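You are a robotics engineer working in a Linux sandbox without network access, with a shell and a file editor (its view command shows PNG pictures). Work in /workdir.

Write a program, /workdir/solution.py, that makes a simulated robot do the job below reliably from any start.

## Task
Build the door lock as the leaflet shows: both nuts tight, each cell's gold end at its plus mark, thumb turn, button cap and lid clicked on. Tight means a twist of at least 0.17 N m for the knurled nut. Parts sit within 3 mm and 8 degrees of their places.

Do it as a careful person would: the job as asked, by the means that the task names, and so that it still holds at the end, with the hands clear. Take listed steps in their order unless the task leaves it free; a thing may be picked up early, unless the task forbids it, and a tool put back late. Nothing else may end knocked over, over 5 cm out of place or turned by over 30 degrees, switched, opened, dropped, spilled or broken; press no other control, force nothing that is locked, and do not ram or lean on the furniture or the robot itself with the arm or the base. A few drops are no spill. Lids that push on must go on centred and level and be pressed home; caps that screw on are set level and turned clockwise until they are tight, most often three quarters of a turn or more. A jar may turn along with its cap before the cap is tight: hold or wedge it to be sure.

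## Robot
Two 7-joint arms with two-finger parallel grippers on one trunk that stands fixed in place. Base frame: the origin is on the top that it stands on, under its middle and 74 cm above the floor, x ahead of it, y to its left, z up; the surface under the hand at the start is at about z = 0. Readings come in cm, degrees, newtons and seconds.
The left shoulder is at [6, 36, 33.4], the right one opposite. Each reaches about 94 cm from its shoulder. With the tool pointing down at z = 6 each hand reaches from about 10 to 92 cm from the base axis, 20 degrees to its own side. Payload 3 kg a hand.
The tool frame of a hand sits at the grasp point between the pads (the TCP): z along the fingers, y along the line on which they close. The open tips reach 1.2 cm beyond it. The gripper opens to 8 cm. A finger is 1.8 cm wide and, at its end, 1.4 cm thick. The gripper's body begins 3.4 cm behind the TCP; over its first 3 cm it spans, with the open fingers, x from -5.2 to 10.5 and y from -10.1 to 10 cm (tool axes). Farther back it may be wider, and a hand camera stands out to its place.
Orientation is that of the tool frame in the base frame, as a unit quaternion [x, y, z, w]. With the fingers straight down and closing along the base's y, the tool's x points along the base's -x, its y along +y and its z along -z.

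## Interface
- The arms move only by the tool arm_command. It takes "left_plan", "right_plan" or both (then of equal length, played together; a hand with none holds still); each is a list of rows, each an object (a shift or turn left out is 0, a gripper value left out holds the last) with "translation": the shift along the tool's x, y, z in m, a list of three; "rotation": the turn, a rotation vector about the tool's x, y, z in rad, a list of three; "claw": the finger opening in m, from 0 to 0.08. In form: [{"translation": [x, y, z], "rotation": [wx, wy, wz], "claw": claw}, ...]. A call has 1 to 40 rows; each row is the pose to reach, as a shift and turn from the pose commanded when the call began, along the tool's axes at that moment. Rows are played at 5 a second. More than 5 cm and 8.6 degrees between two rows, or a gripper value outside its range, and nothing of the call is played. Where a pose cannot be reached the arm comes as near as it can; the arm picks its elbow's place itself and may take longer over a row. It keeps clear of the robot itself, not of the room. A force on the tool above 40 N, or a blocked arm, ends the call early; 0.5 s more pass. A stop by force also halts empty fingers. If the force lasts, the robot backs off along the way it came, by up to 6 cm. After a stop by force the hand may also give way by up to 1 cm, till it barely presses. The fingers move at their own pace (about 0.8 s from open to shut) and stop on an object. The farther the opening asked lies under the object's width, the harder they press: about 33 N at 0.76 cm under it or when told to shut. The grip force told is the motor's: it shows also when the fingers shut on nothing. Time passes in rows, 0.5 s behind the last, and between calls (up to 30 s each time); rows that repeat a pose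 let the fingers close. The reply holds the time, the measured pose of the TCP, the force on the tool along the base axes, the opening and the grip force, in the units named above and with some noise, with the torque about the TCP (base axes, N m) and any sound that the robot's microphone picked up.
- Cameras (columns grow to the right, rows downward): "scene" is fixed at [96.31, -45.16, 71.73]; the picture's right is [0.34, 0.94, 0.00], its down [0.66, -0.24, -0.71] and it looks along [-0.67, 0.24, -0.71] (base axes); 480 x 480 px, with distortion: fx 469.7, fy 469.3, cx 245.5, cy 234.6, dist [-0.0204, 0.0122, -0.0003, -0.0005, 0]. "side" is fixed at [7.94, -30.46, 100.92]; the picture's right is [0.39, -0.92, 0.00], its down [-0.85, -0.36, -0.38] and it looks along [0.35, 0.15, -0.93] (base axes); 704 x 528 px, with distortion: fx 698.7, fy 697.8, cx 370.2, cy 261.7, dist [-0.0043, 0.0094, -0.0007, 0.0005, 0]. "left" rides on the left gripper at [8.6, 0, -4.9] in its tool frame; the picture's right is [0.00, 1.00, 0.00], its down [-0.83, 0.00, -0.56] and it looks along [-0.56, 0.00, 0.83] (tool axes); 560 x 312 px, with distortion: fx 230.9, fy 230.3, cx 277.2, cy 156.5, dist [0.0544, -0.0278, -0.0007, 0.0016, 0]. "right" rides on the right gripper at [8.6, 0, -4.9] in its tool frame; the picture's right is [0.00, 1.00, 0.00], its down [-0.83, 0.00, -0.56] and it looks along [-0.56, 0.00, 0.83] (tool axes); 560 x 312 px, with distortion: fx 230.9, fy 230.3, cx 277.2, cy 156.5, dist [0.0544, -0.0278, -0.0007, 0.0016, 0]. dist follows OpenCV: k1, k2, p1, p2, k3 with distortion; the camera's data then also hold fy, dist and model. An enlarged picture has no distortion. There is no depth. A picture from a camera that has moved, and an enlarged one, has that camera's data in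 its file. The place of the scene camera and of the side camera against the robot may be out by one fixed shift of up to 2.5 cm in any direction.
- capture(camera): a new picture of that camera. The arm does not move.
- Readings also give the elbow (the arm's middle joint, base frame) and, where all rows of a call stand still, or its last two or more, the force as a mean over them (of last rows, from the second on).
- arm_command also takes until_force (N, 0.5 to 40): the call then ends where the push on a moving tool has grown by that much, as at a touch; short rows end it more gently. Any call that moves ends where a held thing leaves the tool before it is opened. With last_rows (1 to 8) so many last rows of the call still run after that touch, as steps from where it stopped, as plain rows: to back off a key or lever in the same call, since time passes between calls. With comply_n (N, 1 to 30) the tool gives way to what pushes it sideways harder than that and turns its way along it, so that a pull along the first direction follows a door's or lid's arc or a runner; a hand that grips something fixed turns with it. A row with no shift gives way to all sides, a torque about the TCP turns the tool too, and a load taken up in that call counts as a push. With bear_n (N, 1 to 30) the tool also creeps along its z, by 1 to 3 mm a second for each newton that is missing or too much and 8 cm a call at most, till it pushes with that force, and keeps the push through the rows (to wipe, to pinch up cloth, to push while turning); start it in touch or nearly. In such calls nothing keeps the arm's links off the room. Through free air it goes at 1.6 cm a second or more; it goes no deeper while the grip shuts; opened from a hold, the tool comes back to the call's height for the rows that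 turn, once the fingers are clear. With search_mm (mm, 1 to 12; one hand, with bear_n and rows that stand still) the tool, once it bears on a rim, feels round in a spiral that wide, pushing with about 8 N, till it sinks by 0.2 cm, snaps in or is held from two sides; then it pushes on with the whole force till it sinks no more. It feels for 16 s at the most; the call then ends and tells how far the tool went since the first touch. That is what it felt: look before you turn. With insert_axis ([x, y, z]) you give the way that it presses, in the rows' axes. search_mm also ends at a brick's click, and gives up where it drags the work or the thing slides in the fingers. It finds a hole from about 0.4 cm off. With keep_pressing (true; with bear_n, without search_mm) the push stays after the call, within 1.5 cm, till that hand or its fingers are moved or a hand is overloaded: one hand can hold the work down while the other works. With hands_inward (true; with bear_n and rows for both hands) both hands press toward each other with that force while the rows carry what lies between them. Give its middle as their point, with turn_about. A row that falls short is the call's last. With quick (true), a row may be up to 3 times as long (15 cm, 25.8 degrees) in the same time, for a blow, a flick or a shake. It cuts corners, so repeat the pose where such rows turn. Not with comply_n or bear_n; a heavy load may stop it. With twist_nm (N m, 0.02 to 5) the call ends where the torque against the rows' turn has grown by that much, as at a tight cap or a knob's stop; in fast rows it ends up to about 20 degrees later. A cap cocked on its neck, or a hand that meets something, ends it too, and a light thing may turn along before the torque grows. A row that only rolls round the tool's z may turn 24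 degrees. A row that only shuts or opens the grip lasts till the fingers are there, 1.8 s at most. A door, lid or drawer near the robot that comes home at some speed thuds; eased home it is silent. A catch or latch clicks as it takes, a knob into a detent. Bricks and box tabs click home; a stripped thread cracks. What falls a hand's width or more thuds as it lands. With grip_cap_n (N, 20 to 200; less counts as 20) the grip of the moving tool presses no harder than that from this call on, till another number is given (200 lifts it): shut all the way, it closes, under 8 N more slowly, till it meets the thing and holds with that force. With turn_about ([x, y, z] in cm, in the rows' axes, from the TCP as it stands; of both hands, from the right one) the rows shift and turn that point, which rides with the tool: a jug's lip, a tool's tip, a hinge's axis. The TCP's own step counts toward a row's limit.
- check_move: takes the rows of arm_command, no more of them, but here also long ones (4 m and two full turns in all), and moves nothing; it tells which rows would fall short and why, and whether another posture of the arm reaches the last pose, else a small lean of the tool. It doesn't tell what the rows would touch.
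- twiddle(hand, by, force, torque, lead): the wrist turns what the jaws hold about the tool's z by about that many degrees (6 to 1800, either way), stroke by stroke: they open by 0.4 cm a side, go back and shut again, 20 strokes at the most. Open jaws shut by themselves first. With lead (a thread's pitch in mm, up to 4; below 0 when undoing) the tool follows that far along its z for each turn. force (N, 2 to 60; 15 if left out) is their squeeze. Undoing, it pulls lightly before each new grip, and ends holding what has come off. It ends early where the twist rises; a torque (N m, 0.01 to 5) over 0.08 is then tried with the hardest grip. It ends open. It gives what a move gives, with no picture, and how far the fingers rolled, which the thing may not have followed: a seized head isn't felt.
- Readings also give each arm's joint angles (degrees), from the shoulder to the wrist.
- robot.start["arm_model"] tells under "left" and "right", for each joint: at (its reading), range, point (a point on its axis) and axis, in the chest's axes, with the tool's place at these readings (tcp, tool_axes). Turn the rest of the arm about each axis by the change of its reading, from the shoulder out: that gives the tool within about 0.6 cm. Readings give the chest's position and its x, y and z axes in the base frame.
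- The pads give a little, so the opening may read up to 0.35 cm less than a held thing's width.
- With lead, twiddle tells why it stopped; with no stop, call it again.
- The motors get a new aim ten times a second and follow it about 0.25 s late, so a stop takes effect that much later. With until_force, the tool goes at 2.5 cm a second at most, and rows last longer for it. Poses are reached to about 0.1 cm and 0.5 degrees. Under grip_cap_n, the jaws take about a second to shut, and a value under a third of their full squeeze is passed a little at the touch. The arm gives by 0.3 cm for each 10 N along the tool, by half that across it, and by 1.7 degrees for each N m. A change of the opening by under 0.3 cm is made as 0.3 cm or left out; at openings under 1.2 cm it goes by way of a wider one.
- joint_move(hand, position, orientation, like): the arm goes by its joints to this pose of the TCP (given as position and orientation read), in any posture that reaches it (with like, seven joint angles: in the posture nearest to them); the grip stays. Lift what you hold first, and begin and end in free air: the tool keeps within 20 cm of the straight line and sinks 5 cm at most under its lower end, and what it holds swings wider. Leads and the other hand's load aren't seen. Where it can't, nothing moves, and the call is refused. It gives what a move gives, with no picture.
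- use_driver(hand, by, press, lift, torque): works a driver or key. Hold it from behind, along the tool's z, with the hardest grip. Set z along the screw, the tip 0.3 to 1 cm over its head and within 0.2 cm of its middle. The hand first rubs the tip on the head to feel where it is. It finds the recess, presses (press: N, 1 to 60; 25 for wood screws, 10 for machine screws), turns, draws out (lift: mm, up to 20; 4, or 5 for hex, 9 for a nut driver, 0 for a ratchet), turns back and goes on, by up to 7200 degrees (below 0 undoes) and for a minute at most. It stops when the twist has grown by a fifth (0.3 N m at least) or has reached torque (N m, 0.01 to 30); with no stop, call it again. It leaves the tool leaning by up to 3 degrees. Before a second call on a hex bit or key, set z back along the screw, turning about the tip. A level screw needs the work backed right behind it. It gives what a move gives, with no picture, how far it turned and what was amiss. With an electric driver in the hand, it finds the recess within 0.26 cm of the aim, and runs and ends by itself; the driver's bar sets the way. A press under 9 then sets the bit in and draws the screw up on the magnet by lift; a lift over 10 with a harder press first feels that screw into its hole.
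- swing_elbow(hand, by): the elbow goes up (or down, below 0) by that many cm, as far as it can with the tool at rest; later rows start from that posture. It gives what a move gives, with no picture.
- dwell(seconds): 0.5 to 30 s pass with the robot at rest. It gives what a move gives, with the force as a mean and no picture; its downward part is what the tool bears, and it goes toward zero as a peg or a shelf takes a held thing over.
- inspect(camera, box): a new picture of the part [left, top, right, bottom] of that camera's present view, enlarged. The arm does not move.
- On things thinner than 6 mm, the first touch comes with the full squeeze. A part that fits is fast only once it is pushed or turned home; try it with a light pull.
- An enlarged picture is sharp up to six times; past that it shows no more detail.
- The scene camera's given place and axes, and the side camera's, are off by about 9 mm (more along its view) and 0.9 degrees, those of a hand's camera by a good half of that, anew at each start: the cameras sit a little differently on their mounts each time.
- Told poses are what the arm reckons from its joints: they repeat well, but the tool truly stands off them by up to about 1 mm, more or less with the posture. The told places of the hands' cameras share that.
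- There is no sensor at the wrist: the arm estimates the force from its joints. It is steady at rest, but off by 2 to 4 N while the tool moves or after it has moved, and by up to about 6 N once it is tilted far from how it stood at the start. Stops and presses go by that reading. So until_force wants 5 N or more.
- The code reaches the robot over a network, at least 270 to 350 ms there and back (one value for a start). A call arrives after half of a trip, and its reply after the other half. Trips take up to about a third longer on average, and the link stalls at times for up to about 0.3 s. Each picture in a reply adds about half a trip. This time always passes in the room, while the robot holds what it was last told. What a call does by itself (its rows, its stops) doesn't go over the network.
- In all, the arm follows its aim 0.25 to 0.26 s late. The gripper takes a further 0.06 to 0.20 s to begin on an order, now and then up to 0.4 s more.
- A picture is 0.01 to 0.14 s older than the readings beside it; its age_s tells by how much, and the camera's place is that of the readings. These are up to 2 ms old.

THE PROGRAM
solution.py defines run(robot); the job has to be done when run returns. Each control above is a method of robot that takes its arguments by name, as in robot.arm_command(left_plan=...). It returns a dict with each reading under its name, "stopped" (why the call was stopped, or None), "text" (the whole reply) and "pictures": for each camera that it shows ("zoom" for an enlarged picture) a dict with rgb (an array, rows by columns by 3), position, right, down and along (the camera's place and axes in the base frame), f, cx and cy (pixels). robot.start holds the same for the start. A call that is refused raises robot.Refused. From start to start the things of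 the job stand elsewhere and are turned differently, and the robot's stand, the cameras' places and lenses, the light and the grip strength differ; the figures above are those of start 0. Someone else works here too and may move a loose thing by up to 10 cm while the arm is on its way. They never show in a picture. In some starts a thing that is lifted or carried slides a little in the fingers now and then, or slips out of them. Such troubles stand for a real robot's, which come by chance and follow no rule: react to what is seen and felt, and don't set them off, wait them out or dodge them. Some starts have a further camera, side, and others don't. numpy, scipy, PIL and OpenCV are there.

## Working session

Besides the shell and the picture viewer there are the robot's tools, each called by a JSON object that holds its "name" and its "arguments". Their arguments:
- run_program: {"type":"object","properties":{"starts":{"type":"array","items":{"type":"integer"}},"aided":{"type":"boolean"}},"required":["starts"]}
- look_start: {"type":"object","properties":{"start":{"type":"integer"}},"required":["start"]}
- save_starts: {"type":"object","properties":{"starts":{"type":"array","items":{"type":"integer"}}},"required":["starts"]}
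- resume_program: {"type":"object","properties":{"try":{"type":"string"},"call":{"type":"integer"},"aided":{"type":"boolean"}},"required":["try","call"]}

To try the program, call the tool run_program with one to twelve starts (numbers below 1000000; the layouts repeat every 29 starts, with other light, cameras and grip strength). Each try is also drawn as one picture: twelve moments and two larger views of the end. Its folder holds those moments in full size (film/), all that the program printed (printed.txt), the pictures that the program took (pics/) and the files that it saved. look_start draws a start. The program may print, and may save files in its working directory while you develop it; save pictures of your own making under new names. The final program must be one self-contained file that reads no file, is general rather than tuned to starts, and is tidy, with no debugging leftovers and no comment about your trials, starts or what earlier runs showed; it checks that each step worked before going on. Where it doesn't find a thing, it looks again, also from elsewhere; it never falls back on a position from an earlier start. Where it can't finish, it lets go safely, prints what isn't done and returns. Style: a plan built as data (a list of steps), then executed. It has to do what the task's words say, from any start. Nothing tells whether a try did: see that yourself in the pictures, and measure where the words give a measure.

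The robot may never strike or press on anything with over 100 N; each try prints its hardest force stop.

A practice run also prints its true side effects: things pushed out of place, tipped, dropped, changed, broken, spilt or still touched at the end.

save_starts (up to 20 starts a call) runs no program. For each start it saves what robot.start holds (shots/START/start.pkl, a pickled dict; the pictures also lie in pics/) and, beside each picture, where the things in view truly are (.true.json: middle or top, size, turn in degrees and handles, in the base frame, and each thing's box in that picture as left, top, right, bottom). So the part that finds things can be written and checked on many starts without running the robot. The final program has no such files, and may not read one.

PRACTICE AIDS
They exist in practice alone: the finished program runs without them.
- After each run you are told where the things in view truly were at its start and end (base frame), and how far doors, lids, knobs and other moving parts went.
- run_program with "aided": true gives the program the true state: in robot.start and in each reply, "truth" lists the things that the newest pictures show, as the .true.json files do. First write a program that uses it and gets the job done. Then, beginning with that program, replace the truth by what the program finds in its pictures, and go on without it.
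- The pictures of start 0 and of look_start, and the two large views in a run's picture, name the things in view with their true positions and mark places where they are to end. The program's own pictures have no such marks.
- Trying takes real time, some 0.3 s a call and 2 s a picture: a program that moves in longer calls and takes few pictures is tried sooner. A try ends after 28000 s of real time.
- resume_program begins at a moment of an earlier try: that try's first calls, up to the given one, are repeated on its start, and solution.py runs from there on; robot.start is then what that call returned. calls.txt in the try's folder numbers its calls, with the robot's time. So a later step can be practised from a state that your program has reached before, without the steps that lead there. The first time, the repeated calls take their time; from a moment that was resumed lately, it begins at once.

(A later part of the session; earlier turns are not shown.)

```bash
cd /workdir; sed -n 1850,2230p solution.py
```

```text
                arm.path([raised(arm.aim, level) for level in (*levels[levels < end], end)])
            if arm.at[2, 3] < height - 1.5:
                arm.swing(arm.overhead)

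    def waits(self, hand):
        return np.abs(JOINT_WEIGHT * (self.room.posture[hand] - self.room.parked[hand])).max() < 15

    def park(self, arm):
        if not self.waits(arm.name):
            self.rise(arm)
            arm.travel(self.room.parked[arm.name])

    def go(self, arm, posture):
        if not arm.load:
            self.rise(arm)
        self.park(self.arms[OTHER[arm.name]])
        arm.travel(posture)

    def go_look(self, point, distances, hands=HANDS, yaws=range(0, 360, 45), leans=(30, 15, 0), earlier=()):
        """Brings a hand's camera over a point, from another side than in the earlier pictures, and gives that arm."""
        self.mind_the_time()
        options = []
        for hand, distance, lean, yaw in itertools.product(hands, distances, leans, yaws):
            tool = tool_at((0, 0, 0), yaw + yaw_of(self.base.at), lean)
            tool = shift(*(point - apply(tool @ MOUNT, [0, 0, distance]))) @ tool
            q, cost = self.room.choices(hand, tool)
            if len(q):
                alike = sum(20 * np.exp(-(tilt_of(inv(picture.at) @ tool @ MOUNT) / 25) ** 2) for picture in earlier)
                options.append((cost[0] + alike + (yaw % 180 > 0) + abs(leans[0] - lean) / 8 + 3 * self.waits(hand), hand, q[0]))
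        if not options:
            raise Trouble('no hand can look there')
        _, hand, q = min(options, key=lambda option: option[0])
        self.go(self.arms[hand], q)
        return self.arms[hand]

    # -- seeing

    def view(self, arm, picture, thing, *its_parts):
        """A picture with the solids that may hide parts of a thing in it."""
        return picture, [*self.bench.solids(thing.xy, thing.kind.radius + 10, [thing, *its_parts]),
                         *placed(finger_solids(arm.width), picture.tool)]

    def in_sight(self, arm, picture, points, without=()):
        """Which points show well in a hand's picture."""
        eye = picture.at[:3, 3]
        local = apply(inv(picture.at), points)
        clear = picture.inside(picture.pixels(local), 3) & (norm(local[:, :2]) < 1.4 * local[:, 2])
        clear &= norm((points - eye)[:, :2]) < 1.3 * (eye - points)[:, 2]
        solids = [*self.bench.solids(eye, 99, without), *self.room.tall, *placed(finger_solids(arm.width), picture.tool)]
        clear[clear] = ~blocked(eye, points[clear], solids) & ~self.room.hides(eye, points[clear], arm.name)
        return clear

    def shows(self, arm, picture, thing):
        """The share of a thing's top that would show in the picture; none if the picture's border cuts it."""
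        if not picture.inside(picture.project(thing.surround(0))).all():
            return 0.0
        top = apply(thing.at, np.vstack(list(probes(thing.kind)[0].values())) + [0, 0, 0.05])
        return self.in_sight(arm, picture, top, [thing]).mean()

    def examine(self, arm, thing, margin=1.0):
        """Takes a close look at where a thing is thought to be and sets its pose right; tells whether it is there."""
        picture = arm.close_up(thing.surround(margin + thing.strayed / 2))
        kinds = sorted(thing.kind.part.lies if thing.strayed else [thing.kind], key=lambda kind: kind is not thing.kind)
        guess = pose((*thing.xy, self.bench.ground(thing)), yaw_of(thing.at))
        found = identify(self.view(arm, picture, thing), kinds, guess, thing in self.bench.things)
        if found:
            thing.kind, thing.at = found
        return bool(found)

    def notice(self, arm):
        """Forgets the things that have left their places in the hand's view, and adds those that are lacking."""
        picture = arm.picture()
        for thing in [t for t in self.bench.things if t.kind.part in PARTS and not (t.fitted or t.perched)]:
            unlike = likeness(picture, thing.kind, thing.at) < 0.4 or abs(thing.at[2, 3] - self.bench.ground(thing)) > 0.3
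            if unlike and self.shows(arm, picture, thing) > 0.9 and not self.examine(arm, thing):
                self.bench.forget(thing)
        eye = picture.at[:3, 3]
        picture.account_for([*self.bench.solids(eye, 99), *self.room.tall, *placed(finger_solids(arm.width), picture.tool)])
        for part in filter(self.bench.lacks, LOOSE):
            hits = [(score + 0.1 * (kind is part), Thing(kind, at)) for kind in (part.lies if self.surveyed else [part])
                    for score, at in spot(picture, kind, eye, 1.3 * eye[2], self.bench.lacks(part) + 2,
                                          usable=lambda points: self.in_sight(arm, picture, points)) if score > 0.36]
            tried = []
            for score, thing in sorted(hits, key=lambda hit: -hit[0]):
                if (self.bench.lacks(part) and all(norm(thing.xy - xy) > 1.2 for xy in tried) and self.bench.has_room(thing)
                        and all(norm(thing.xy - xy) > 5 for xy in self.misread) and self.shows(arm, picture, thing) > 0.75):
                    tried.append(thing.xy)
                    thing.strayed = self.surveyed
                    if self.examine(arm, thing) and self.bench.has_room(thing):
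                        self.bench.things.append(thing)
                        picture.account_for(thing.solids)
        return picture

    def search(self, kinds, around):
        """Looks over the table, near a point first and then again from other heights, till none of these kinds is lacking."""
        if self.vain_searches > 1:
            raise Impasse(f'the {next(filter(self.bench.lacks, kinds)).name} is nowhere to be found')
        grid = apply(self.base.at, list(itertools.product(range(-66, 67, 3), range(-33, 43, 3), [0.7])))
        grid = grid[~blocked(np.array([*self.base.xy, 999]), grid, self.base.solids + self.room.tall)]
        grid = grid[cdist(grid, list(SHOULDER.values())).min(1) < 95]
        for distances in ((30, 35), (23, 40)):
            unseen = grid
            while len(unseen) > len(grid) / 60 and any(map(self.bench.lacks, kinds)):
                worth = (cdist(unseen, unseen) < 18) @ np.exp(-norm(unseen[:, :2] - around[:2]) / 20)
                target = unseen[worth.argmax()]
                unseen = unseen[norm(unseen - target) > 6]
                with suppress(Trouble):
                    arm = self.go_look(target, distances)
                    unseen = unseen[~self.in_sight(arm, self.notice(arm), unseen)]
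        self.vain_searches += any(map(self.bench.lacks, kinds))

    def glance(self, xy):
        """Looks down on a place for lacking parts, and trusts only those that lie well clear of other things."""
        known = list(self.bench.things)
        with suppress(Trouble):
            self.notice(self.go_look(np.array([*xy, 0.7]), (30, 35)))
        self.bench.things = [thing for thing in self.bench.things if thing in known or self.bench.clearance(thing) > 1.5]

    def study(self, xy, reach=7.5, earlier=()):
        """Looks at a place from three sides for the parts that are lacking, however they lie; again if in doubt."""
        middle, pictures, views = np.array([*xy, 2.5]), list(earlier), []
        span = reach + max(part.radius for part in PARTS if self.bench.lacks(part))
        solids = [*self.bench.solids(xy, span + 3), *self.room.tall]
        for leans in ((30, 15), (5, 15), (5, 15)):
            with suppress(Trouble):
                arm = self.go_look(middle, (span + 23, span + 19), leans=leans, earlier=pictures)
                arm.grip(8)
                pictures.append(arm.close_up(circle(*middle, span)))
                views.append((pictures[-1], solids + placed(finger_solids(arm.width), pictures[-1].tool)))
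        for part in filter(self.bench.lacks, PARTS) if len(views) > 1 else ():
            trust, kind, at = discover(views, part, middle, reach, solids, self.phantoms)
            if trust >= 1:
                self.bench.things.append(self.bench.stray(kind, at))
            elif trust:
                self.suspects.append((trust, self.bench.stray(kind, at)))
                if not earlier:
                    self.study(apply(at, kind.middle)[:2], 2.5, pictures)

    def seek(self, around):
        """Looks for parts that have gone from a place: there, on the base and things near, on the table, and on the rest."""
        tops = [(xy, 9) for xy in apply(self.base.at, [(x, 0, 0) for x in (-8, 0, 8)])[:, :2]]
        far = []
        for thing in self.bench.things:
            if thing.kind in (COVER, LID, RACK) and not thing.fitted:
                (tops if norm(thing.xy - around) <= 18 else far).append((thing.xy, 7.5))
        near, far = ([partial(self.study, xy, reach) for xy, reach in sorted(places, key=lambda place: norm(place[0] - around))
                      if norm(xy - around) > 4] for places in (tops, far))
        self.suspects = []
        for look in (partial(self.glance, around), partial(self.study, around), *near, partial(self.search, PARTS, around), *far):
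            if any(map(self.bench.lacks, PARTS)):
                look()
        for _, thing in sorted(self.suspects, key=lambda suspect: -suspect[0]):
            if self.bench.lacks(thing.kind.part):
                self.bench.things.append(thing)
        self.misread = []

    def doubt(self, thing):
        """Notes trouble with a stray. It may lie on something, so every second time it is to be found from several sides."""
        self.doubted.append(thing.xy)
        if sum(norm(thing.xy - xy) < 3 for xy in self.doubted) % 2 == 0:
            self.misread.append(thing.xy)
            if thing in self.bench.things:
                self.bench.forget(thing)

    # -- getting to know the place

    def survey(self):
        """Finds the base, the leaflet and the parts, and tells at which end of each slot the plus mark is."""
        leaflet = self.find_base()
        for arm in sorted(self.arms.values(), key=lambda arm: self.waits(arm.name)):
            plus_ends = next(filter(None, (self.calibrate(arm, way) for way in (0, 15, 30, 8, 22))), None)
            if not plus_ends:
                raise Trouble(f'the {arm.name} camera does not show the base clearly')
            self.notice(arm)
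        self.room.tall = [LEAFLET_STAND.moved(self.base.at @ leaflet)]
        self.bench.fixed = np.array([point for point in self.room.tall[0].skin(0.5) if point[2] < 7])
        self.search(LOOSE, self.base.xy)
        self.surveyed = True
        return plus_ends

    def find_base(self):
        """Finds the base in any picture and makes sure of it from above; tells the leaflet's pose in its frame."""
        pictures, guesses = [Picture(data) for data in self.link.robot.start['pictures'].values()], []
        for attempt in range(6):
            guesses += [hit for picture in pictures for hit in spot(picture, BASE, (35, 0), 55, yaws=FACING_THE_ROBOT)[:1]]
            guesses.sort(key=lambda hit: hit[0])
            pictures = []
            with suppress(Trouble):
                if not guesses or guesses[-1][0] < 0.65 - 0.05 * attempt:
                    pictures = self.draw_back(15 * attempt)
                    continue
                guess = guesses.pop()[1]
                self.bench.things = [Thing(BASE, guess, True)]
                self.room.furnish(guess, BEHIND_BASE.moved(guess))
                pictures = [self.go_look(apply(guess, [0, 13, 0]), (38, 44), yaws=range(10 * attempt, 360, 45)).picture()]
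                base = self.locate(pictures[0], guess)
                leaflet, shown = spot_leaflet(pictures[0], base, placed(finger_solids(8), pictures[0].tool))
                if shown < 14 - 3 * attempt:
                    continue
                self.base.at = base
                self.room.furnish(base, LEAFLET_STAND.moved(leaflet))
                return inv(base) @ leaflet
        raise Trouble('the base and the leaflet are not to be found')

    def draw_back(self, swing):
        """Takes the hands up and outward, and gives new pictures from all cameras."""
        for arm in self.arms.values():
            arm.travel(folded(arm.q[0] + swing * np.sign(SHOULDER[arm.name][1]), *FOLDS[3]))
        return [Picture(self.link.call('capture', camera=name)['pictures'][name]) for name in self.link.robot.start['pictures']]

    def locate(self, picture, guess):
        """The pose of the base, which stands near a guess and is turned about the same; its slots look all alike."""
        view = picture, placed(finger_solids(8), picture.tool)
        starts = [guess, *(at for _, at in spot(picture, BASE, guess[:3, 3], 6, 2, yaw_of(guess) + np.arange(-10, 11, 5))[:2])]
        fits = [fit([view], BASE.solids, at @ shift(1.8 * slots), (3, 2, 0.3, 1, 1, 4), 1.3) for at in starts for slots in range(-2, 3)]
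        at, edges = max(fits, key=lambda found: found[1], default=(None, 0))
        if edges < 0.56:
            raise Trouble('the base is not in view')
        return pose((*at[:2, 3], 0), yaw_of(at))

    def calibrate(self, arm, way):
        """Finds how the camera sits on the hand, from the fingers and the level base, and reads the plus marks."""
        with suppress(Trouble):
            self.go_look(self.base.at[:3, 3], (23, 27), [arm.name], range(way, 360, 45))
            arm.grip(7)
            whole = arm.picture()
            arm.mount, _ = mount_by_fingers(whole, arm.width)
            whole.at = whole.tool @ MOUNT @ arm.mount
            base = self.locate(whole, self.base.at)
            holder, works = (arm.close_up(apply(base, [(x * side, y, 2) for x in (0, 11) for y in (-6, 6)])) for side in (-1, 1))
            marks = arm.close_up(apply(arm.at, np.vstack([m.points for m in finger_marks(arm.width)])))
            views = [(picture, placed(finger_solids(arm.width), picture.tool)) for picture in (whole, holder, works)]
            for _ in range(3):
                arm.mount, fingers = mount_by_fingers(marks, arm.width, arm.mount)
                for picture, _ in views:
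                    picture.at = picture.tool @ MOUNT @ arm.mount
                seen, edges = fit(views, BASE.solids, base, (1, 1, 1, 2, 2, 3))
                arm.mount = mount_by_base(whole, seen)
                base = whole.tool @ MOUNT @ arm.mount @ inv(whole.at) @ seen
            gold = [[sample(shade(holder, 'gold'), holder.project(apply(seen, plus_mark(slot, end)))[None]).mean()
                     for end in (1, -1)] for slot in SLOTS]
            lead = np.array(gold) @ [1, -1]
            if fingers > 0.35 and edges > 0.6 and np.abs(lead).min() > 0.25:
                self.base.at = pose((*base[:2, 3], 0), yaw_of(base))
                return np.sign(lead).tolist()
        return None


# ---------------------------------------------------------------- the leaflet's steps

@dataclass(eq=False)
class Step:
    """A part and its seat in the base's frame.

    The part meets its guides `entry` above the seat and is let go `stop` above it. `finish` is what makes it fast,
    and `spots` are the places along its y at which it is pressed, one after the other. A part that `spins` in its
    seat is pushed home while the fingers still hold it straight.
    """
    kind: Kind
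    seat: np.ndarray
    entry: float
    finish: str = ''
    stop: float = 0.0
    spots: tuple = (0.0,)
    spins: bool = False

    @property
    def slack(self):
        """How far short the part may stop and still be in its guides; a cell rests on its springs."""
        return 0.35 if self.finish == 'press' else min(0.3, 0.45 * (self.entry - self.stop))

    @property
    def sink(self):
        """How far the part goes down on a thread."""
        return self.stop if self.finish == 'screw' else 0.0


COVER_SEAT = shift(4.3, 0, DECK)
COVER_TOP = DECK + 3.4


def leaflet_steps(plus_ends):
    """The plan, for a holder with its plus marks at these ends (1 or -1 along y).

    A cell is pressed down at its plus end first, so that the nub does not catch on the holder's wall.
    """
    return [*(Step(CELL, pose((x, 0, DECK), 90 - 90 * end), 1.0, 'press', 0.65, (2.9, -2.9)) for x, end in zip(SLOTS, plus_ends)),
            Step(BUZZER, shift(*RING, DECK), 0.4),
            Step(BOLT, shift(BOLT_PIN[0] + 2.14, BOLT_PIN[1], DECK), 1.05),
            Step(BOARD, shift(1.3, -3.22, 2.2), 0.75),
            Step(MOTOR, shift(*CRADLE, DECK), 0.4),
            Step(LARGE_GEAR, shift(*SPINDLE, 2.2), 4.55),
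            Step(SMALL_GEAR, shift(*POST, 2.2), 1.75),
            Step(COVER, COVER_SEAT, 5.1),
            *(Step(NUT, shift(*stud, COVER_TOP), 0.9, 'screw', 0.6) for stud in STUDS),
            Step(CAP, COVER_SEAT @ shift(*STEM, 3.4), 0.65, 'click'),
            Step(TURN, shift(*SPINDLE, DECK + 4.6), 0.5, 'click', spins=True),
            Step(LID, shift(-6.3, 0, DECK), 3.4, 'click')]


# ---------------------------------------------------------------- handling the parts
# How far a pose may be off its guess, along and about the axes.

LYING = (0.4, 0.4, 0.04, 0.05, 0.05, 5)
STANDING = (0.2, 0.2, 0.15, 0.05, 0.05, 0.3)
SLIDING = (0.2, 0.2, 0.004, 0.05, 0.05, 0.3)
HELD_LEVEL = (0.5, 0.1, 0.5, 0.1, 0.1, 2)
HELD_TILTED = (0.5, 0.1, 0.5, 2, 12, 3)
SEATED = (0.3, 0.3, 0.3, 3, 3, 4)
SPIRAL = np.array([(r * np.cos(84 * r), r * np.sin(84 * r), -0.18) for r in 0.34 * np.sqrt(np.linspace(0, 1, 75))])
SOFT_GRIP_N = 24
NUT_TORQUE_NM = (0.21, 0.3)
NUT_LEAD = 0.1 / 360


class Builder(Station):
    """Carries out the steps.

    `carry` is what a hand holds now, with the hold as last seen, and `tried` the newest plan. `seated` holds for each
    step the Carry that has brought its part into the seat. `upset` tells that fitted parts may have been disturbed.
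    """

    def __init__(self, robot):
        super().__init__(robot)
        self.planner = Planner(self.room, self.bench)
        self.carry = self.tried = None
        self.seated, self.upset = {}, False

    def in_seat(self, step):
        return step in self.seated and self.seated[step].thing in self.bench.things

    def undone(self, steps):
        return [step for step in steps if not (self.in_seat(step) and self.seated[step].fast)]

    def attempt(self, step, work):
        """Clears the hands and looks for what has gone, then tries some work on a step and tells what that tells."""
        self.mind_the_time()
        self.tried, self.room.daring = None, 0.0
        try:
            self.clear_hands()
            while self.bench.gaps:
                self.seek(self.bench.gaps.pop())
            return work()
        except SETBACKS as trouble:
            print(f'Trouble with the {step.kind.name}: {trouble}.')
            self.upset = True
            if self.tried:
                self.planner.shun(self.tried, 15 if isinstance(trouble, Snag) and not self.carry else 4)
                if self.tried.thing.strayed and not (self.carry or self.tried.thing.fitted):
                    self.doubt(self.tried.thing)
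        return False

    def make_way(self, steps):
        """Moves the parts that the growing lock would shut in to a better place, while it is still low."""
        def fetch(step, earlier):
            carry = self.plan(step, self.planner.shut_in(step, earlier), early=True)
            if carry:
                self.take(carry)
                self.set_down(sure=True)
            return not carry

        for k, step in enumerate(steps):
            any(self.attempt(step, partial(fetch, step, steps[:k])) for _ in range(5))

    def build(self, steps):
        """Works on the first step that is not done, till there is none."""
        tries = Counter()
        while left := self.undone(steps):
            tries[left[0]] += 1
            if tries[left[0]] > 60:
                raise Impasse(f'the {left[0].kind.name} could not be fitted')
            if self.attempt(left[0], partial(self.advance, left[0])):
                self.planner.failed.clear()
                self.doubted.clear()

    def advance(self, step):
        """Brings a step's part, or one that has fallen on the work, a move further; tells whether the step is done."""
        self.adopt(step)
        if self.upset and not any(thing.perched for thing in self.bench.things):
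            return self.audit()
        if self.in_seat(step):
```

```bash
cd /workdir; sed -n 2230,2600p solution.py
```

```text
        if self.in_seat(step):
            self.go(self.arms[self.seated[step].hand], self.seated[step].put.above)
            return self.finish(step)
        carry = self.choose(step)
        self.upset |= carry.thing.perched
        if carry.push is not None:
            return self.nudge(carry)
        self.take(carry)
        if carry.direct:
            self.seated[step] = self.fit_in(step)
            return self.finish(step)
        if carry.thing.fallen:
            self.planner.shun(carry, 2)
        return self.set_down(sure=not carry.thing.fallen)

    def choose(self, step):
        """The next Carry for a step. What no hand can take may have been misread, so it is looked for anew."""
        barred = []
        for looks_left in reversed(range(4)):
            if not (any(thing.perched for thing in self.bench.things) or self.bench.loose(step.kind)):
                self.seek(self.base.xy)
            things = [thing for thing in self.bench.things if thing.perched] or self.bench.loose(step.kind)
            carry = self.plan(step, things)
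            if carry:
                return carry
            for thing in things if looks_left else ():
                barred += [thing.xy] * thing.strayed
                self.misread += barred
                self.bench.forget(thing)
                self.seek(self.bench.gaps.pop())
        raise Impasse(f'no hand can take the {step.kind.name}' if things else f'the {step.kind.name} is not to be found')

    def adopt(self, step):
        """Counts a nut that is found upright on its stud as seated, since it cannot be lifted off the thread."""
        seat = self.base.at @ step.seat
        for thing in self.bench.loose(step.kind) if step.sink else ():
            off = inv(seat) @ thing.at @ thing.kind.rest
            if norm(off[:2, 3]) < 0.4 and off[2, 3] < step.entry and tilt_of(off) < 10:
                self.bench.things.remove(thing)
                nut, start = Thing(step.kind, seat, fitted=True), seat @ shift(z=step.stop)
                carry = self.planner.direct(step, nut, start, start, self.planner.fitting(step, start))
                self.bench.things.append(nut)
                if not carry:
                    raise Impasse('no hand can turn the nut')
                self.seated[step] = replace(carry, turned=max(step.sink - off[2, 3], 0) / NUT_LEAD)

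    def plan(self, step, things, early=False):
        self.tried = self.planner.best(step, things, early)
        return self.tried

    def audit(self):
        """Looks whether the parts that only rest in their seats are still there; one that is not is to be fitted anew."""
        def lies_open(thing):
            return not blocked(thing.middle + [0, 0, 999], thing.middle[None], self.bench.solids(thing.xy, 0, [thing, self.base]))[0]

        things = [self.seated[step].thing for step in self.seated if self.in_seat(step) and step.finish in ('', 'press')]
        misses, pictures = {thing: 0 for thing in things if lies_open(thing)}, []
        while misses and len(pictures) < 3:
            arm = self.go_look(np.mean([thing.middle for thing in misses], axis=0), (25, 30), earlier=pictures)
            arm.grip(8)
            pictures.append(arm.picture())
            for thing in [thing for thing in misses if self.shows(arm, pictures[-1], thing) > 0.6]:
                misses[thing] += 1
                if self.is_seated(arm, thing, self.base, inv(self.base.at) @ thing.at):
                    del misses[thing]
        self.upset = False
        for thing in filter(misses.get, misses):
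            self.bench.things.remove(thing)
            known = list(self.bench.things)
            self.seek(thing.xy)
            if all(norm(found.middle - thing.middle) < 0.35 for found in self.bench.things if found not in known):
                self.bench.things = [*known, thing]

    # -- taking and putting

    def come_over(self, carry):
        """Brings the hand close over a thing and makes sure how it lies; gives the tool's pose for taking it."""
        arm, thing, kind = self.arms[carry.hand], carry.thing, carry.thing.kind

        def confirm():
            if thing in self.bench.things and not thing.perched and not self.examine(arm, thing):
                self.bench.forget(thing)
            if thing not in self.bench.things or thing.kind is not kind or norm(apply(thing.at - carry.take.part, kind.points)).max() > 2:
                raise Trouble('it does not lie as it did')

        self.go(arm, carry.take.above)
        arm.grip(carry.take.opening)
        thing.at = carry.take.part
        self.notice(arm)
        confirm()
        hold = carry.hold @ shift(y=carry.side)
        tool = thing.at @ hold
        self.approach(arm, raised(tool, max(thing.points[:, 2].max() + TIP + 1, tool[2, 3] + 2.5)))
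        if thing.strayed:
            confirm()
        view = self.view(arm, arm.close_up(thing.surround(0.3)), thing)
        at, edges = fit([view], thing.kind.solids, thing.at, LYING)
        if edges < 0.35:
            self.phantoms.append(thing.middle)
            self.bench.forget(thing)
            raise Trouble('it is not under the hand')
        thing.at = at
        if hand_gap(at @ hold, hand_boxes(carry.take.opening), self.bench.skin(thing.xy, 12 + kind.radius, [thing])) < -0.1:
            raise Snag('there is no room for the fingers')
        return at @ hold

    def take(self, carry):
        arm, thing = self.arms[carry.hand], carry.thing
        self.approach(arm, self.come_over(carry))
        width = arm.grip(0, SOFT_GRIP_N)
        self.carry = replace(carry, width=width)
        arm.load = max(EMPTY_HAND, norm(apply(inv(carry.hold), thing.kind.points)).max() + 1)
        if not -0.2 - (0.4 if thing.perched else 0.14) * carry.width < width - carry.width < 0.3 + thing.perched:
            self.let_go(arm, carry.take.opening, thing.at)
            if thing.perched:
                self.bench.forget(thing)
            raise Trouble('the fingers did not get it right')
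        self.rise(arm, thing.kind.lift)

    def nudge(self, carry):
        """Shoves a thing gently with the shut fingertips; it then has to be found again."""
        arm, thing = self.arms[carry.hand], carry.thing
        self.planner.shun(carry, 10)
        arm.grip(0)
        self.go(arm, carry.take.above)
        tool = thing.at @ carry.hold
        self.approach(arm, shift(z=2) @ tool)
        arm.line(tool, 0.25, until_force=8)
        arm.line(shift(*carry.push) @ arm.aim, 0.25, until_force=10)
        self.bench.forget(thing)
        arm.line(shift(*-0.3 * carry.push / norm(carry.push)) @ arm.aim)

    def approach(self, arm, goal):
        if arm.line(goal, 0.5, until_force=12):
            raise Snag('the hand met something')

    def look_in_hand(self, arm):
        """Sets the hold right by a picture, since a part may lie off the middle, or slide or tip in the fingers."""
        carry, thing = self.carry, self.carry.thing
        if abs(arm.width - carry.width) > 0.2 + 0.1 * carry.width:
            raise Trouble('it has slipped')
        thing.at = arm.at @ inv(carry.hold)
        view = self.view(arm, arm.close_up(thing.surround(0.5)), thing)
        tool, solids = view[0].tool, placed(thing.kind.solids, inv(carry.hold))

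        def best_fit(spread, tips=(0,)):
            starts = (tool @ turn(y=tip) @ shift(z=slid) for tip in tips for slid in (0, 0.45))
            return max((fit([view], solids, tool, spread, 0.5, start) for start in starts), key=lambda found: found[1])

        level, tilted = best_fit(HELD_LEVEL), best_fit(HELD_TILTED)
        if max(level[1], tilted[1]) < 0.7:
            tilted = best_fit(HELD_TILTED, (0, -15, 15, -30, 30))
        seen, edges = tilted if tilted[1] > level[1] + 0.08 else level
        if edges > 0.4:
            carry.hold = carry.hold @ inv(seen) @ tool
        if edges <= 0.4 or tilt_of(inv(seen) @ tool) > 15:
            raise Trouble('it lies askew in the fingers')

    def let_go(self, arm, opening, at):
        self.carry.thing.at, self.carry, arm.load = at, None, 0.0
        arm.release(opening)

    def set_down(self, sure):
        """Puts the held thing on the table. Unless it is sure to stay as it is put, it has to be found again."""
        arm, thing, put = self.arms[self.carry.hand], self.carry.thing, self.carry.put
        self.go(arm, put.above)
        with suppress(Trouble):
            self.look_in_hand(arm)
        goal = put.part @ self.carry.hold
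        if not arm.line(shift(z=1.5) @ goal, 0.5, until_force=10):
            arm.line(shift(z=-0.1) @ goal, 0.2, until_force=8)
        self.let_go(arm, put.opening, put.part)
        if not sure or (arm.at - goal)[2, 3] > 0.6:
            self.bench.forget(thing)
        self.rise(arm)

    def clear_hands(self):
        """Puts aside what a hand still holds, or notes that it has gone."""
        if self.carry:
            arm, thing = self.arms[self.carry.hand], self.carry.thing
            if arm.grip(0, SOFT_GRIP_N) < 0.3:
                self.let_go(arm, 3, pose((*arm.at[:2, 3], 0)))
                self.bench.forget(thing)
            else:
                self.rise(arm, thing.kind.lift)
                self.carry = self.planner.aside(self.carry) or replace(self.carry, put=self.carry.take)
                self.set_down(sure=False)

    def withdraw(self):
        """Sets down what a hand still holds and takes both hands away from the work."""
        for move in 2 * [self.clear_hands, *(partial(self.park, arm) for arm in self.arms.values())]:
            with suppress(*SETBACKS):
                move()

    # -- fitting

    def host(self, step):
        """What the step's part is set on, and that thing's pose in the base's frame."""
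        return (self.bench.first(COVER), COVER_SEAT) if step.kind is CAP else (self.base, np.eye(4))

    def sight(self, arm, picture, host):
        """The pose at which a picture shows a host; the cover counts as a piece of the base once it is on."""
        covers = [thing for thing in self.bench.things if thing.kind is COVER and thing.fitted and thing is not host]
        view, solids = self.view(arm, picture, host, *covers), host.kind.solids + placed(COVER.solids, COVER_SEAT) * len(covers)
        for spread in (STANDING, SLIDING):
            seen, edges = fit([view], solids, host.at, spread)
            if edges > 0.35 and abs((seen - host.at)[2, 3]) < 0.22:
                return seen
        return host.at

    def fit_in(self, step):
        """Brings the held part into its seat, lets it go and gives the Carry that did so."""
        carry, arm = self.carry, self.arms[self.carry.hand]
        host, home = self.host(step)
        self.go(arm, carry.put.above)
        carry.clicks = self.link.clicks
        for _ in range(2):
            place = self.line_up(arm, step, host, inv(self.base.at @ home) @ carry.put.part)
            if self.lower(arm, step, place) or self.is_caught(arm, step):
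                break
        else:
            raise Trouble('it does not go into its seat')
        if step.sink:
            place[:2, 3] = (arm.at @ inv(carry.hold))[:2, 3]
            self.stroke(arm, place, carry)
        if step.spins:
            arm.line(shift(z=-2.4) @ arm.aim, 0.1, until_force=29)
        self.let_go(arm, carry.put.opening, shift(z=-step.stop) @ place)
        carry.thing.fitted = True
        return carry

    def is_caught(self, arm, step):
        """Lifts a part that has not gone down into its seat; tells whether a thread holds it there all the same."""
        start = arm.aim
        if step.sink and arm.line(shift(z=0.8) @ start, 0.12, until_force=12):
            arm.line(start)
            return True
        arm.line(shift(z=step.entry + 2.3) @ start)
        return False

    def line_up(self, arm, step, host, seat):
        """Holds the part near its seat, sees both in one view and brings it over the seat; tells where to let it go."""
        over = shift(z=step.entry - step.stop)
        asides = np.arange(2 * step.kind.radius - 7.6, 0, -1.5)
        hover = shift(z=2.3 if len(asides) else 1.3) @ over
        tool = hover @ host.at @ seat @ self.carry.hold
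        aside = next((x for x in asides if arm.can_reach(tool @ shift(-x))), 0)
        arm.line(tool @ shift(-aside))
        self.look_in_hand(arm)
        place = self.sight(arm, arm.picture(), host) @ seat
        place = pose(place[:3, 3], yaw_of(place))
        if aside:
            arm.line(hover @ place @ self.carry.hold)
        self.approach(arm, shift(z=0.4) @ over @ place @ self.carry.hold)
        return place

    def lower(self, arm, step, place):
        """Lowers the part by feel; where it catches, slides it round in a spiral. Tells whether it got down."""
        goal, level, pieces = place @ self.carry.hold, np.inf, []
        off = np.zeros(3)
        while True:
            arm.line(shift(*off[:2], -0.1) @ goal, 0.12, until_force=8)
            off = (arm.at - goal)[:3, 3]
            if arm.width < 0.3:
                raise Trouble('it has slipped')
            if off[2] < step.slack:
                arm.line(shift(*off) @ goal)
                return True
            if off[2] < level - 0.1:
                level, pieces = off[2], np.array_split(off * [level < np.inf, level < np.inf, 1] + SPIRAL, 5)
            if not pieces:
                return False
            arm.path([shift(*point) @ goal for point in pieces.pop(0)], until_force=14)
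            off = (arm.at - goal)[:3, 3]

    def finish(self, step):
        """Makes a seated part fast, draws the hand back and looks at the result."""
        carry = self.seated[step]
        arm, fast = self.arms[carry.hand], True
        if step.finish == 'screw':
            fast = self.screw(arm, step, carry)
        elif step.finish:
            fast = all(self.press(arm, carry.thing, spot, carry.clicks + (step.finish == 'click')) for spot in step.spots)
        self.rise(arm)
        host, home = self.host(step)
        seat = inv(self.base.at @ home) @ shift(z=-step.stop) @ carry.put.part
        carry.thing.at = host.at @ seat
        arms = itertools.chain([arm], (self.go_look(carry.thing.at[:3, 3], (distance,)) for distance in (22, 30)))
        carry.rounds += 1
        if not fast and carry.rounds > 1 or not any(self.is_seated(looking, carry.thing, host, seat) for looking in arms):
            self.bench.forget(carry.thing)
            raise Trouble('it is not in its seat')
        if not fast:
            raise Trouble('it is not fast')
        carry.fast = True
        return True

    def press(self, arm, thing, spot, clicks):
        """Presses a part with the shut fingertips; tells whether it went down and the clicks have been heard."""
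        top = tool_at(apply(thing.at, [0, spot, thing.kind.height + TIP]), yaw_of(arm.aim @ POINTING_DOWN))
        over = shift(z=1.2) @ top
        if arm.width > 0.3:
            arm.line(raised(arm.aim, over[2, 3]))
            arm.grip(0)
        arm.line(over, 1)
        for across, force in ((0, 29), (0.4, 31), (-0.4, 31), (0, 35)):
            arm.line(top @ shift(across, 0, 1.5), 0.1, until_force=force)
            down = (arm.at - top)[2, 3] < 0.32 and self.link.clicks >= clicks
            arm.line(over)
            if down:
                return True
        return False

    def stroke(self, arm, nut, carry):
        """Turns the gripped nut clockwise about its axis; tells by how much, and whether it stalled."""
        start, roll = arm.aim, carry.put.roll
        stalled = arm.path([nut @ pose((0, 0, -angle * NUT_LEAD), -angle) @ inv(nut) @ start
                            for angle in np.linspace(0, roll, 2 + int(roll / 8))[1:]],
                           twist_nm=float(np.clip(0.009 * arm.reading('grip_force'), *NUT_TORQUE_NM)))
        turned = untwist(inv(start) @ arm.at)[5]
        carry.turned += turned
        return turned, stalled

    def screw(self, arm, step, carry):
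        """Turns the nut down stroke by stroke; tells whether it stands the twist, with fresh grips as well."""
        nut, stalls, limit = carry.thing.at, 0, carry.turned + 1.5 * step.sink / NUT_LEAD
        arm.grip(carry.put.opening)
        while carry.turned < limit:
            height = max(step.sink - carry.turned * NUT_LEAD, 0)
            start = shift(z=height) @ nut @ holding(NUT.grips[0], 0)
            arm.roll(untwist(inv(arm.aim) @ start)[5])
            arm.line(start)
            held = arm.grip(0) > NUT.grips[0].width - 0.7
            turned, stalled = self.stroke(arm, nut, carry) if held else (0, False)
            stalls = stalled * (1 + stalls * (turned < 30))
            arm.grip(carry.put.opening)
            if not held or stalls >= (2 if height < 0.07 else 5):
                return held
        return False

    def is_seated(self, arm, thing, host, seat):
        """Whether a close look shows a part in its seat on the host, and the right way round."""
        picture = arm.close_up(thing.surround(4))
        seen = self.sight(arm, picture, host)
        at, edges = fit([self.view(arm, picture, thing)], thing.kind.solids, seen @ seat, SEATED)
        off = untwist(inv(seen @ seat) @ at)
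        colours, reversed_colours = (likeness(picture, thing.kind, at @ way) for way in EITHER_WAY)
        return edges > 0.45 and colours > max(0.35, reversed_colours - 0.15) and np.all(np.abs(off) < (0.5, 0.5, 0.6, 7, 7, 8))


def run(robot):
    builder = Builder(robot)
    steps = leaflet_steps((1, 1, 1, 1))
    try:
        steps = leaflet_steps(builder.survey())
        builder.make_way(steps)
        builder.build(steps)
    except (Impasse, *SETBACKS) as trouble:
        print(f'Stopped: {trouble}.')
    finally:
        builder.withdraw()
    left = builder.undone(steps)
    print('Not done: ' + ', '.join(step.kind.name for step in left) if left else 'The lock is built.')
```

```bash
cd /workdir; diff -rq src src_v11; ls -la src src_v11 exp; ls *.py *.sh 2>/dev/null | tr '\n' ' '; echo; ls runs/069_start163 | head -30; cat runs/069_start163/printed.txt | uniq -c | head -60
```

```text
Files src/h_look.py and src_v11/h_look.py differ
Files src/j_work.py and src_v11/j_work.py differ
exp:
total 100
drwxr-xr-x  2 agent agent 4096 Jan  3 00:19 .
drwxr-xr-x 20 agent agent 4096 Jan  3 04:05 ..
-rw-r--r--  1 agent agent 4324 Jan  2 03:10 _state.py
-rw-r--r--  1 agent agent  299 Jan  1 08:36 bias.py
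-rw-r--r--  1 agent agent 1451 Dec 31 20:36 common.py
-rw-r--r--  1 agent agent 3535 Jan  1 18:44 dev.py
-rw-r--r--  1 agent agent 1565 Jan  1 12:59 drops.py
-rw-r--r--  1 agent agent  462 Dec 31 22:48 full.py
-rw-r--r--  1 agent agent  175 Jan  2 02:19 limit.py
-rw-r--r--  1 agent agent  155 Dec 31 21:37 m.py
-rw-r--r--  1 agent agent  154 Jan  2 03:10 nomotor.py
-rw-r--r--  1 agent agent 1493 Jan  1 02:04 probe.py
-rw-r--r--  1 agent agent 1048 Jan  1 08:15 probe4.py
-rw-r--r--  1 agent agent  997 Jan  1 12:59 resume.py
-rw-r--r--  1 agent agent  760 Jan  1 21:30 spike.py
-rw-r--r--  1 agent agent  955 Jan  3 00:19 strike.py
-rw-r--r--  1 agent agent 1175 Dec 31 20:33 t1.py
-rw-r--r--  1 agent agent 1315 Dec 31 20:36 t2.py
-rw-r--r--  1 agent agent  765 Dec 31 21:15 t3.py
-rw-r--r--  1 agent agent 1236 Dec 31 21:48 t4.py
-rw-r--r--  1 agent agent  537 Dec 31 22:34 t5.py
-rw-r--r--  1 agent agent  996 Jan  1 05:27 torque.py
-rw-r--r--  1 agent agent 2349 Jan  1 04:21 tumble.py
-rw-r--r--  1 agent agent  935 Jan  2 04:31 turn.py

src:
total 156
drwxr-xr-x  2 agent agent  4096 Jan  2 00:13 .
drwxr-xr-x 20 agent agent  4096 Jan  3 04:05 ..
-rw-r--r--  1 agent agent  8405 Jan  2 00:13 a_geom.py
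-rw-r--r--  1 agent agent  6475 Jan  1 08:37 b_arm.py
-rw-r--r--  1 agent agent 15422 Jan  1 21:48 c_motion.py
-rw-r--r--  1 agent agent 14122 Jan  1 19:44 d_shapes.py
-rw-r--r--  1 agent agent 24307 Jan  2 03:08 e_vision.py
-rw-r--r--  1 agent agent  3780 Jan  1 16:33 f_bench.py
-rw-r--r--  1 agent agent 19390 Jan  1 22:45 g_carry.py
-rw-r--r--  1 agent agent 17455 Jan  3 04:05 h_look.py
-rw-r--r--  1 agent agent  2105 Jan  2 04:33 i_steps.py
-rw-r--r--  1 agent agent 23527 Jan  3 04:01 j_work.py

src_v11:
total 156
drwxr-xr-x  2 agent agent  4096 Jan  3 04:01 .
drwxr-xr-x 20 agent agent  4096 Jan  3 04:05 ..
-rw-r--r--  1 agent agent  8405 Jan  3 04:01 a_geom.py
-rw-r--r--  1 agent agent  6475 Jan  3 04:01 b_arm.py
-rw-r--r--  1 agent agent 15422 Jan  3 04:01 c_motion.py
-rw-r--r--  1 agent agent 14122 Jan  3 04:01 d_shapes.py
-rw-r--r--  1 agent agent 24307 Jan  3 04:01 e_vision.py
-rw-r--r--  1 agent agent  3780 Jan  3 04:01 f_bench.py
-rw-r--r--  1 agent agent 19390 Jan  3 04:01 g_carry.py
-rw-r--r--  1 agent agent 17306 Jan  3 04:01 h_look.py
-rw-r--r--  1 agent agent  2105 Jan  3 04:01 i_steps.py
-rw-r--r--  1 agent agent 23200 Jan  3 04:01 j_work.py
build.py colours.py dev.py e1.py e2.py e3.py e4.py ed.py final.py final_v1.py final_v2.py final_v3.py final_v4.py final_v5.py final_v6.py fitparts.py fitplate.py fitplate2.py fitplate3.py grab.py lay.py lib.py mkresume.py mkset.py mkset2.py montage.py near.py ortho.py p1.py p2.py p3.py p4.py polar.py show.py showplan.sh smoke.py solution.py summ.py t_156.py t_a.py t_align.py t_align2.py t_an.py t_an2.py t_an3.py t_an4.py t_an5.py t_arm.py t_arm2.py t_b2.py t_bad.py t_base.py t_bias.py t_cal.py t_cal2.py t_col.py t_cover.py t_disc.py t_disc2.py t_disc3.py t_epi.py t_err.py t_ex.py t_fh.py t_fing.py t_fing2.py t_fit.py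 t_gap.py t_hand.py t_hist.py t_host.py t_host2.py t_id.py t_id2.py t_leaf.py t_leaf2.py t_loc.py t_met.py t_mount.py t_one.py t_p4.py t_p5.py t_p6.py t_p7.py t_park.py t_plan.py t_plan2.py t_plan3.py t_plates.py t_probe.py t_probe2.py t_probe3.py t_rack.py t_rec.py t_ref.py t_rel.py t_right.py t_scale.py t_scale2.py t_spot.py t_spot2.py t_spread.py t_tip.py t_why.py t_x.py t_y.py truth.py where.py xlib.py 
calls.txt
film
film.png
pics
printed.txt
solution.py
      1 Trouble with the cell: it is not fast.
      1 Trouble with the cell: it is not in its seat.
      1 Trouble with the buzzer: the hand met something.
      1 Trouble with the buzzer: there is no room for the fingers.
      1 Trouble with the bolt: the right hand was stopped.
      1 Trouble with the bolt: it does not lie as it did.
      1 Trouble with the bolt: the right hand was stopped.
      1 Trouble with the board: it does not lie as it did.
      1 Trouble with the large gear: the left arm was stopped on its way.
      2 Trouble with the large gear: it is not under the hand.
      2 Trouble with the large gear: the right hand did not get where it was sent.
     51 Trouble with the large gear: the right hand was stopped.
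      1 Stopped: the large gear could not be fitted.
      1 Not done: large gear, small gear, cover, nut, nut, button cap, thumb turn, lid
```

```bash
cd /workdir; wc -l runs/069_start163/calls.txt; tail -150 runs/069_start163/calls.txt | cut -c1-260 | head -120
```

```text
1551 runs/069_start163/calls.txt
1402 2460.9 s arm_command
1403 2462.0 s arm_command
1404 2463.1 s arm_command
1405 2464.1 s arm_command
1406 2465.1 s arm_command
1407 2466.3 s arm_command
1408 2467.3 s arm_command
1409 2468.4 s arm_command
1410 2469.4 s arm_command
1411 2470.5 s arm_command
1412 2471.6 s arm_command
1413 2472.6 s arm_command
1414 2473.7 s arm_command
1415 2474.8 s arm_command
1416 2475.9 s arm_command
1417 2477.0 s arm_command
1418 2478.0 s arm_command
1419 2479.1 s arm_command
1420 2480.1 s arm_command
1421 2481.2 s arm_command
1422 2482.2 s arm_command
1423 2483.3 s arm_command
1424 2484.4 s arm_command
1425 2485.6 s arm_command
1426 2486.6 s arm_command
1427 2487.7 s arm_command
1428 2488.7 s arm_command
1429 2489.8 s arm_command
1430 2490.9 s arm_command
1431 2492.0 s arm_command
1432 2493.0 s arm_command
1433 2494.0 s arm_command
1434 2495.1 s arm_command
1435 2496.2 s arm_command
1436 2497.2 s arm_command
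1437 2498.3 s arm_command
1438 2499.4 s arm_command
1439 2500.4 s arm_command
1440 2501.4 s arm_command
1441 2502.4 s arm_command
1442 2503.5 s arm_command
1443 2504.5 s arm_command
1444 2505.6 s arm_command
1445 2506.7 s arm_command
1446 2507.7 s arm_command
1447 2508.8 s arm_command
1448 2509.8 s arm_command
1449 2510.9 s arm_command
1450 2511.9 s arm_command
1451 2513.0 s arm_command
1452 2514.1 s arm_command
1453 2515.1 s arm_command
1454 2516.2 s arm_command
1455 2517.2 s arm_command
1456 2518.3 s arm_command
1457 2519.3 s arm_command
1458 2520.3 s arm_command
1459 2521.4 s arm_command
1460 2522.5 s arm_command
1461 2523.6 s arm_command
1462 2524.7 s arm_command
1463 2525.8 s arm_command
1464 2526.9 s arm_command
1465 2528.0 s arm_command
1466 2529.1 s arm_command
1467 2530.2 s arm_command
1468 2531.2 s arm_command
1469 2532.2 s arm_command
1470 2533.3 s arm_command
1471 2534.3 s arm_command
1472 2535.3 s arm_command
1473 2536.3 s arm_command
1474 2537.3 s arm_command
1475 2538.4 s arm_command
1476 2539.5 s arm_command
1477 2540.5 s arm_command
1478 2541.5 s arm_command
1479 2542.5 s arm_command
1480 2543.6 s arm_command
1481 2544.6 s arm_command
1482 2545.7 s arm_command
1483 2546.7 s arm_command
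1484 2547.8 s arm_command
1485 2548.8 s arm_command
1486 2549.9 s arm_command
1487 2551.0 s arm_command
1488 2552.1 s arm_command
1489 2553.2 s arm_command
1490 2554.2 s arm_command
1491 2555.3 s arm_command
1492 2556.4 s arm_command
1493 2557.5 s arm_command
1494 2558.6 s arm_command
1495 2559.7 s arm_command
1496 2560.8 s arm_command
1497 2561.9 s arm_command
1498 2563.0 s arm_command
1499 2564.1 s arm_command
1500 2565.1 s arm_command
1501 2566.2 s arm_command
1502 2567.3 s arm_command
1503 2568.4 s arm_command
1504 2569.5 s arm_command
1505 2570.5 s arm_command
1506 2571.6 s arm_command
1507 2572.6 s arm_command
1508 2573.7 s arm_command
1509 2574.7 s arm_command
1510 2575.7 s arm_command
1511 2576.8 s arm_command
1512 2577.9 s arm_command
1513 2579.0 s arm_command
1514 2580.1 s arm_command
1515 2581.2 s arm_command
1516 2582.2 s arm_command
1517 2583.3 s arm_command
1518 2584.4 s arm_command
1519 2585.5 s arm_command
1520 2586.6 s arm_command
1521 2587.7 s arm_command
```

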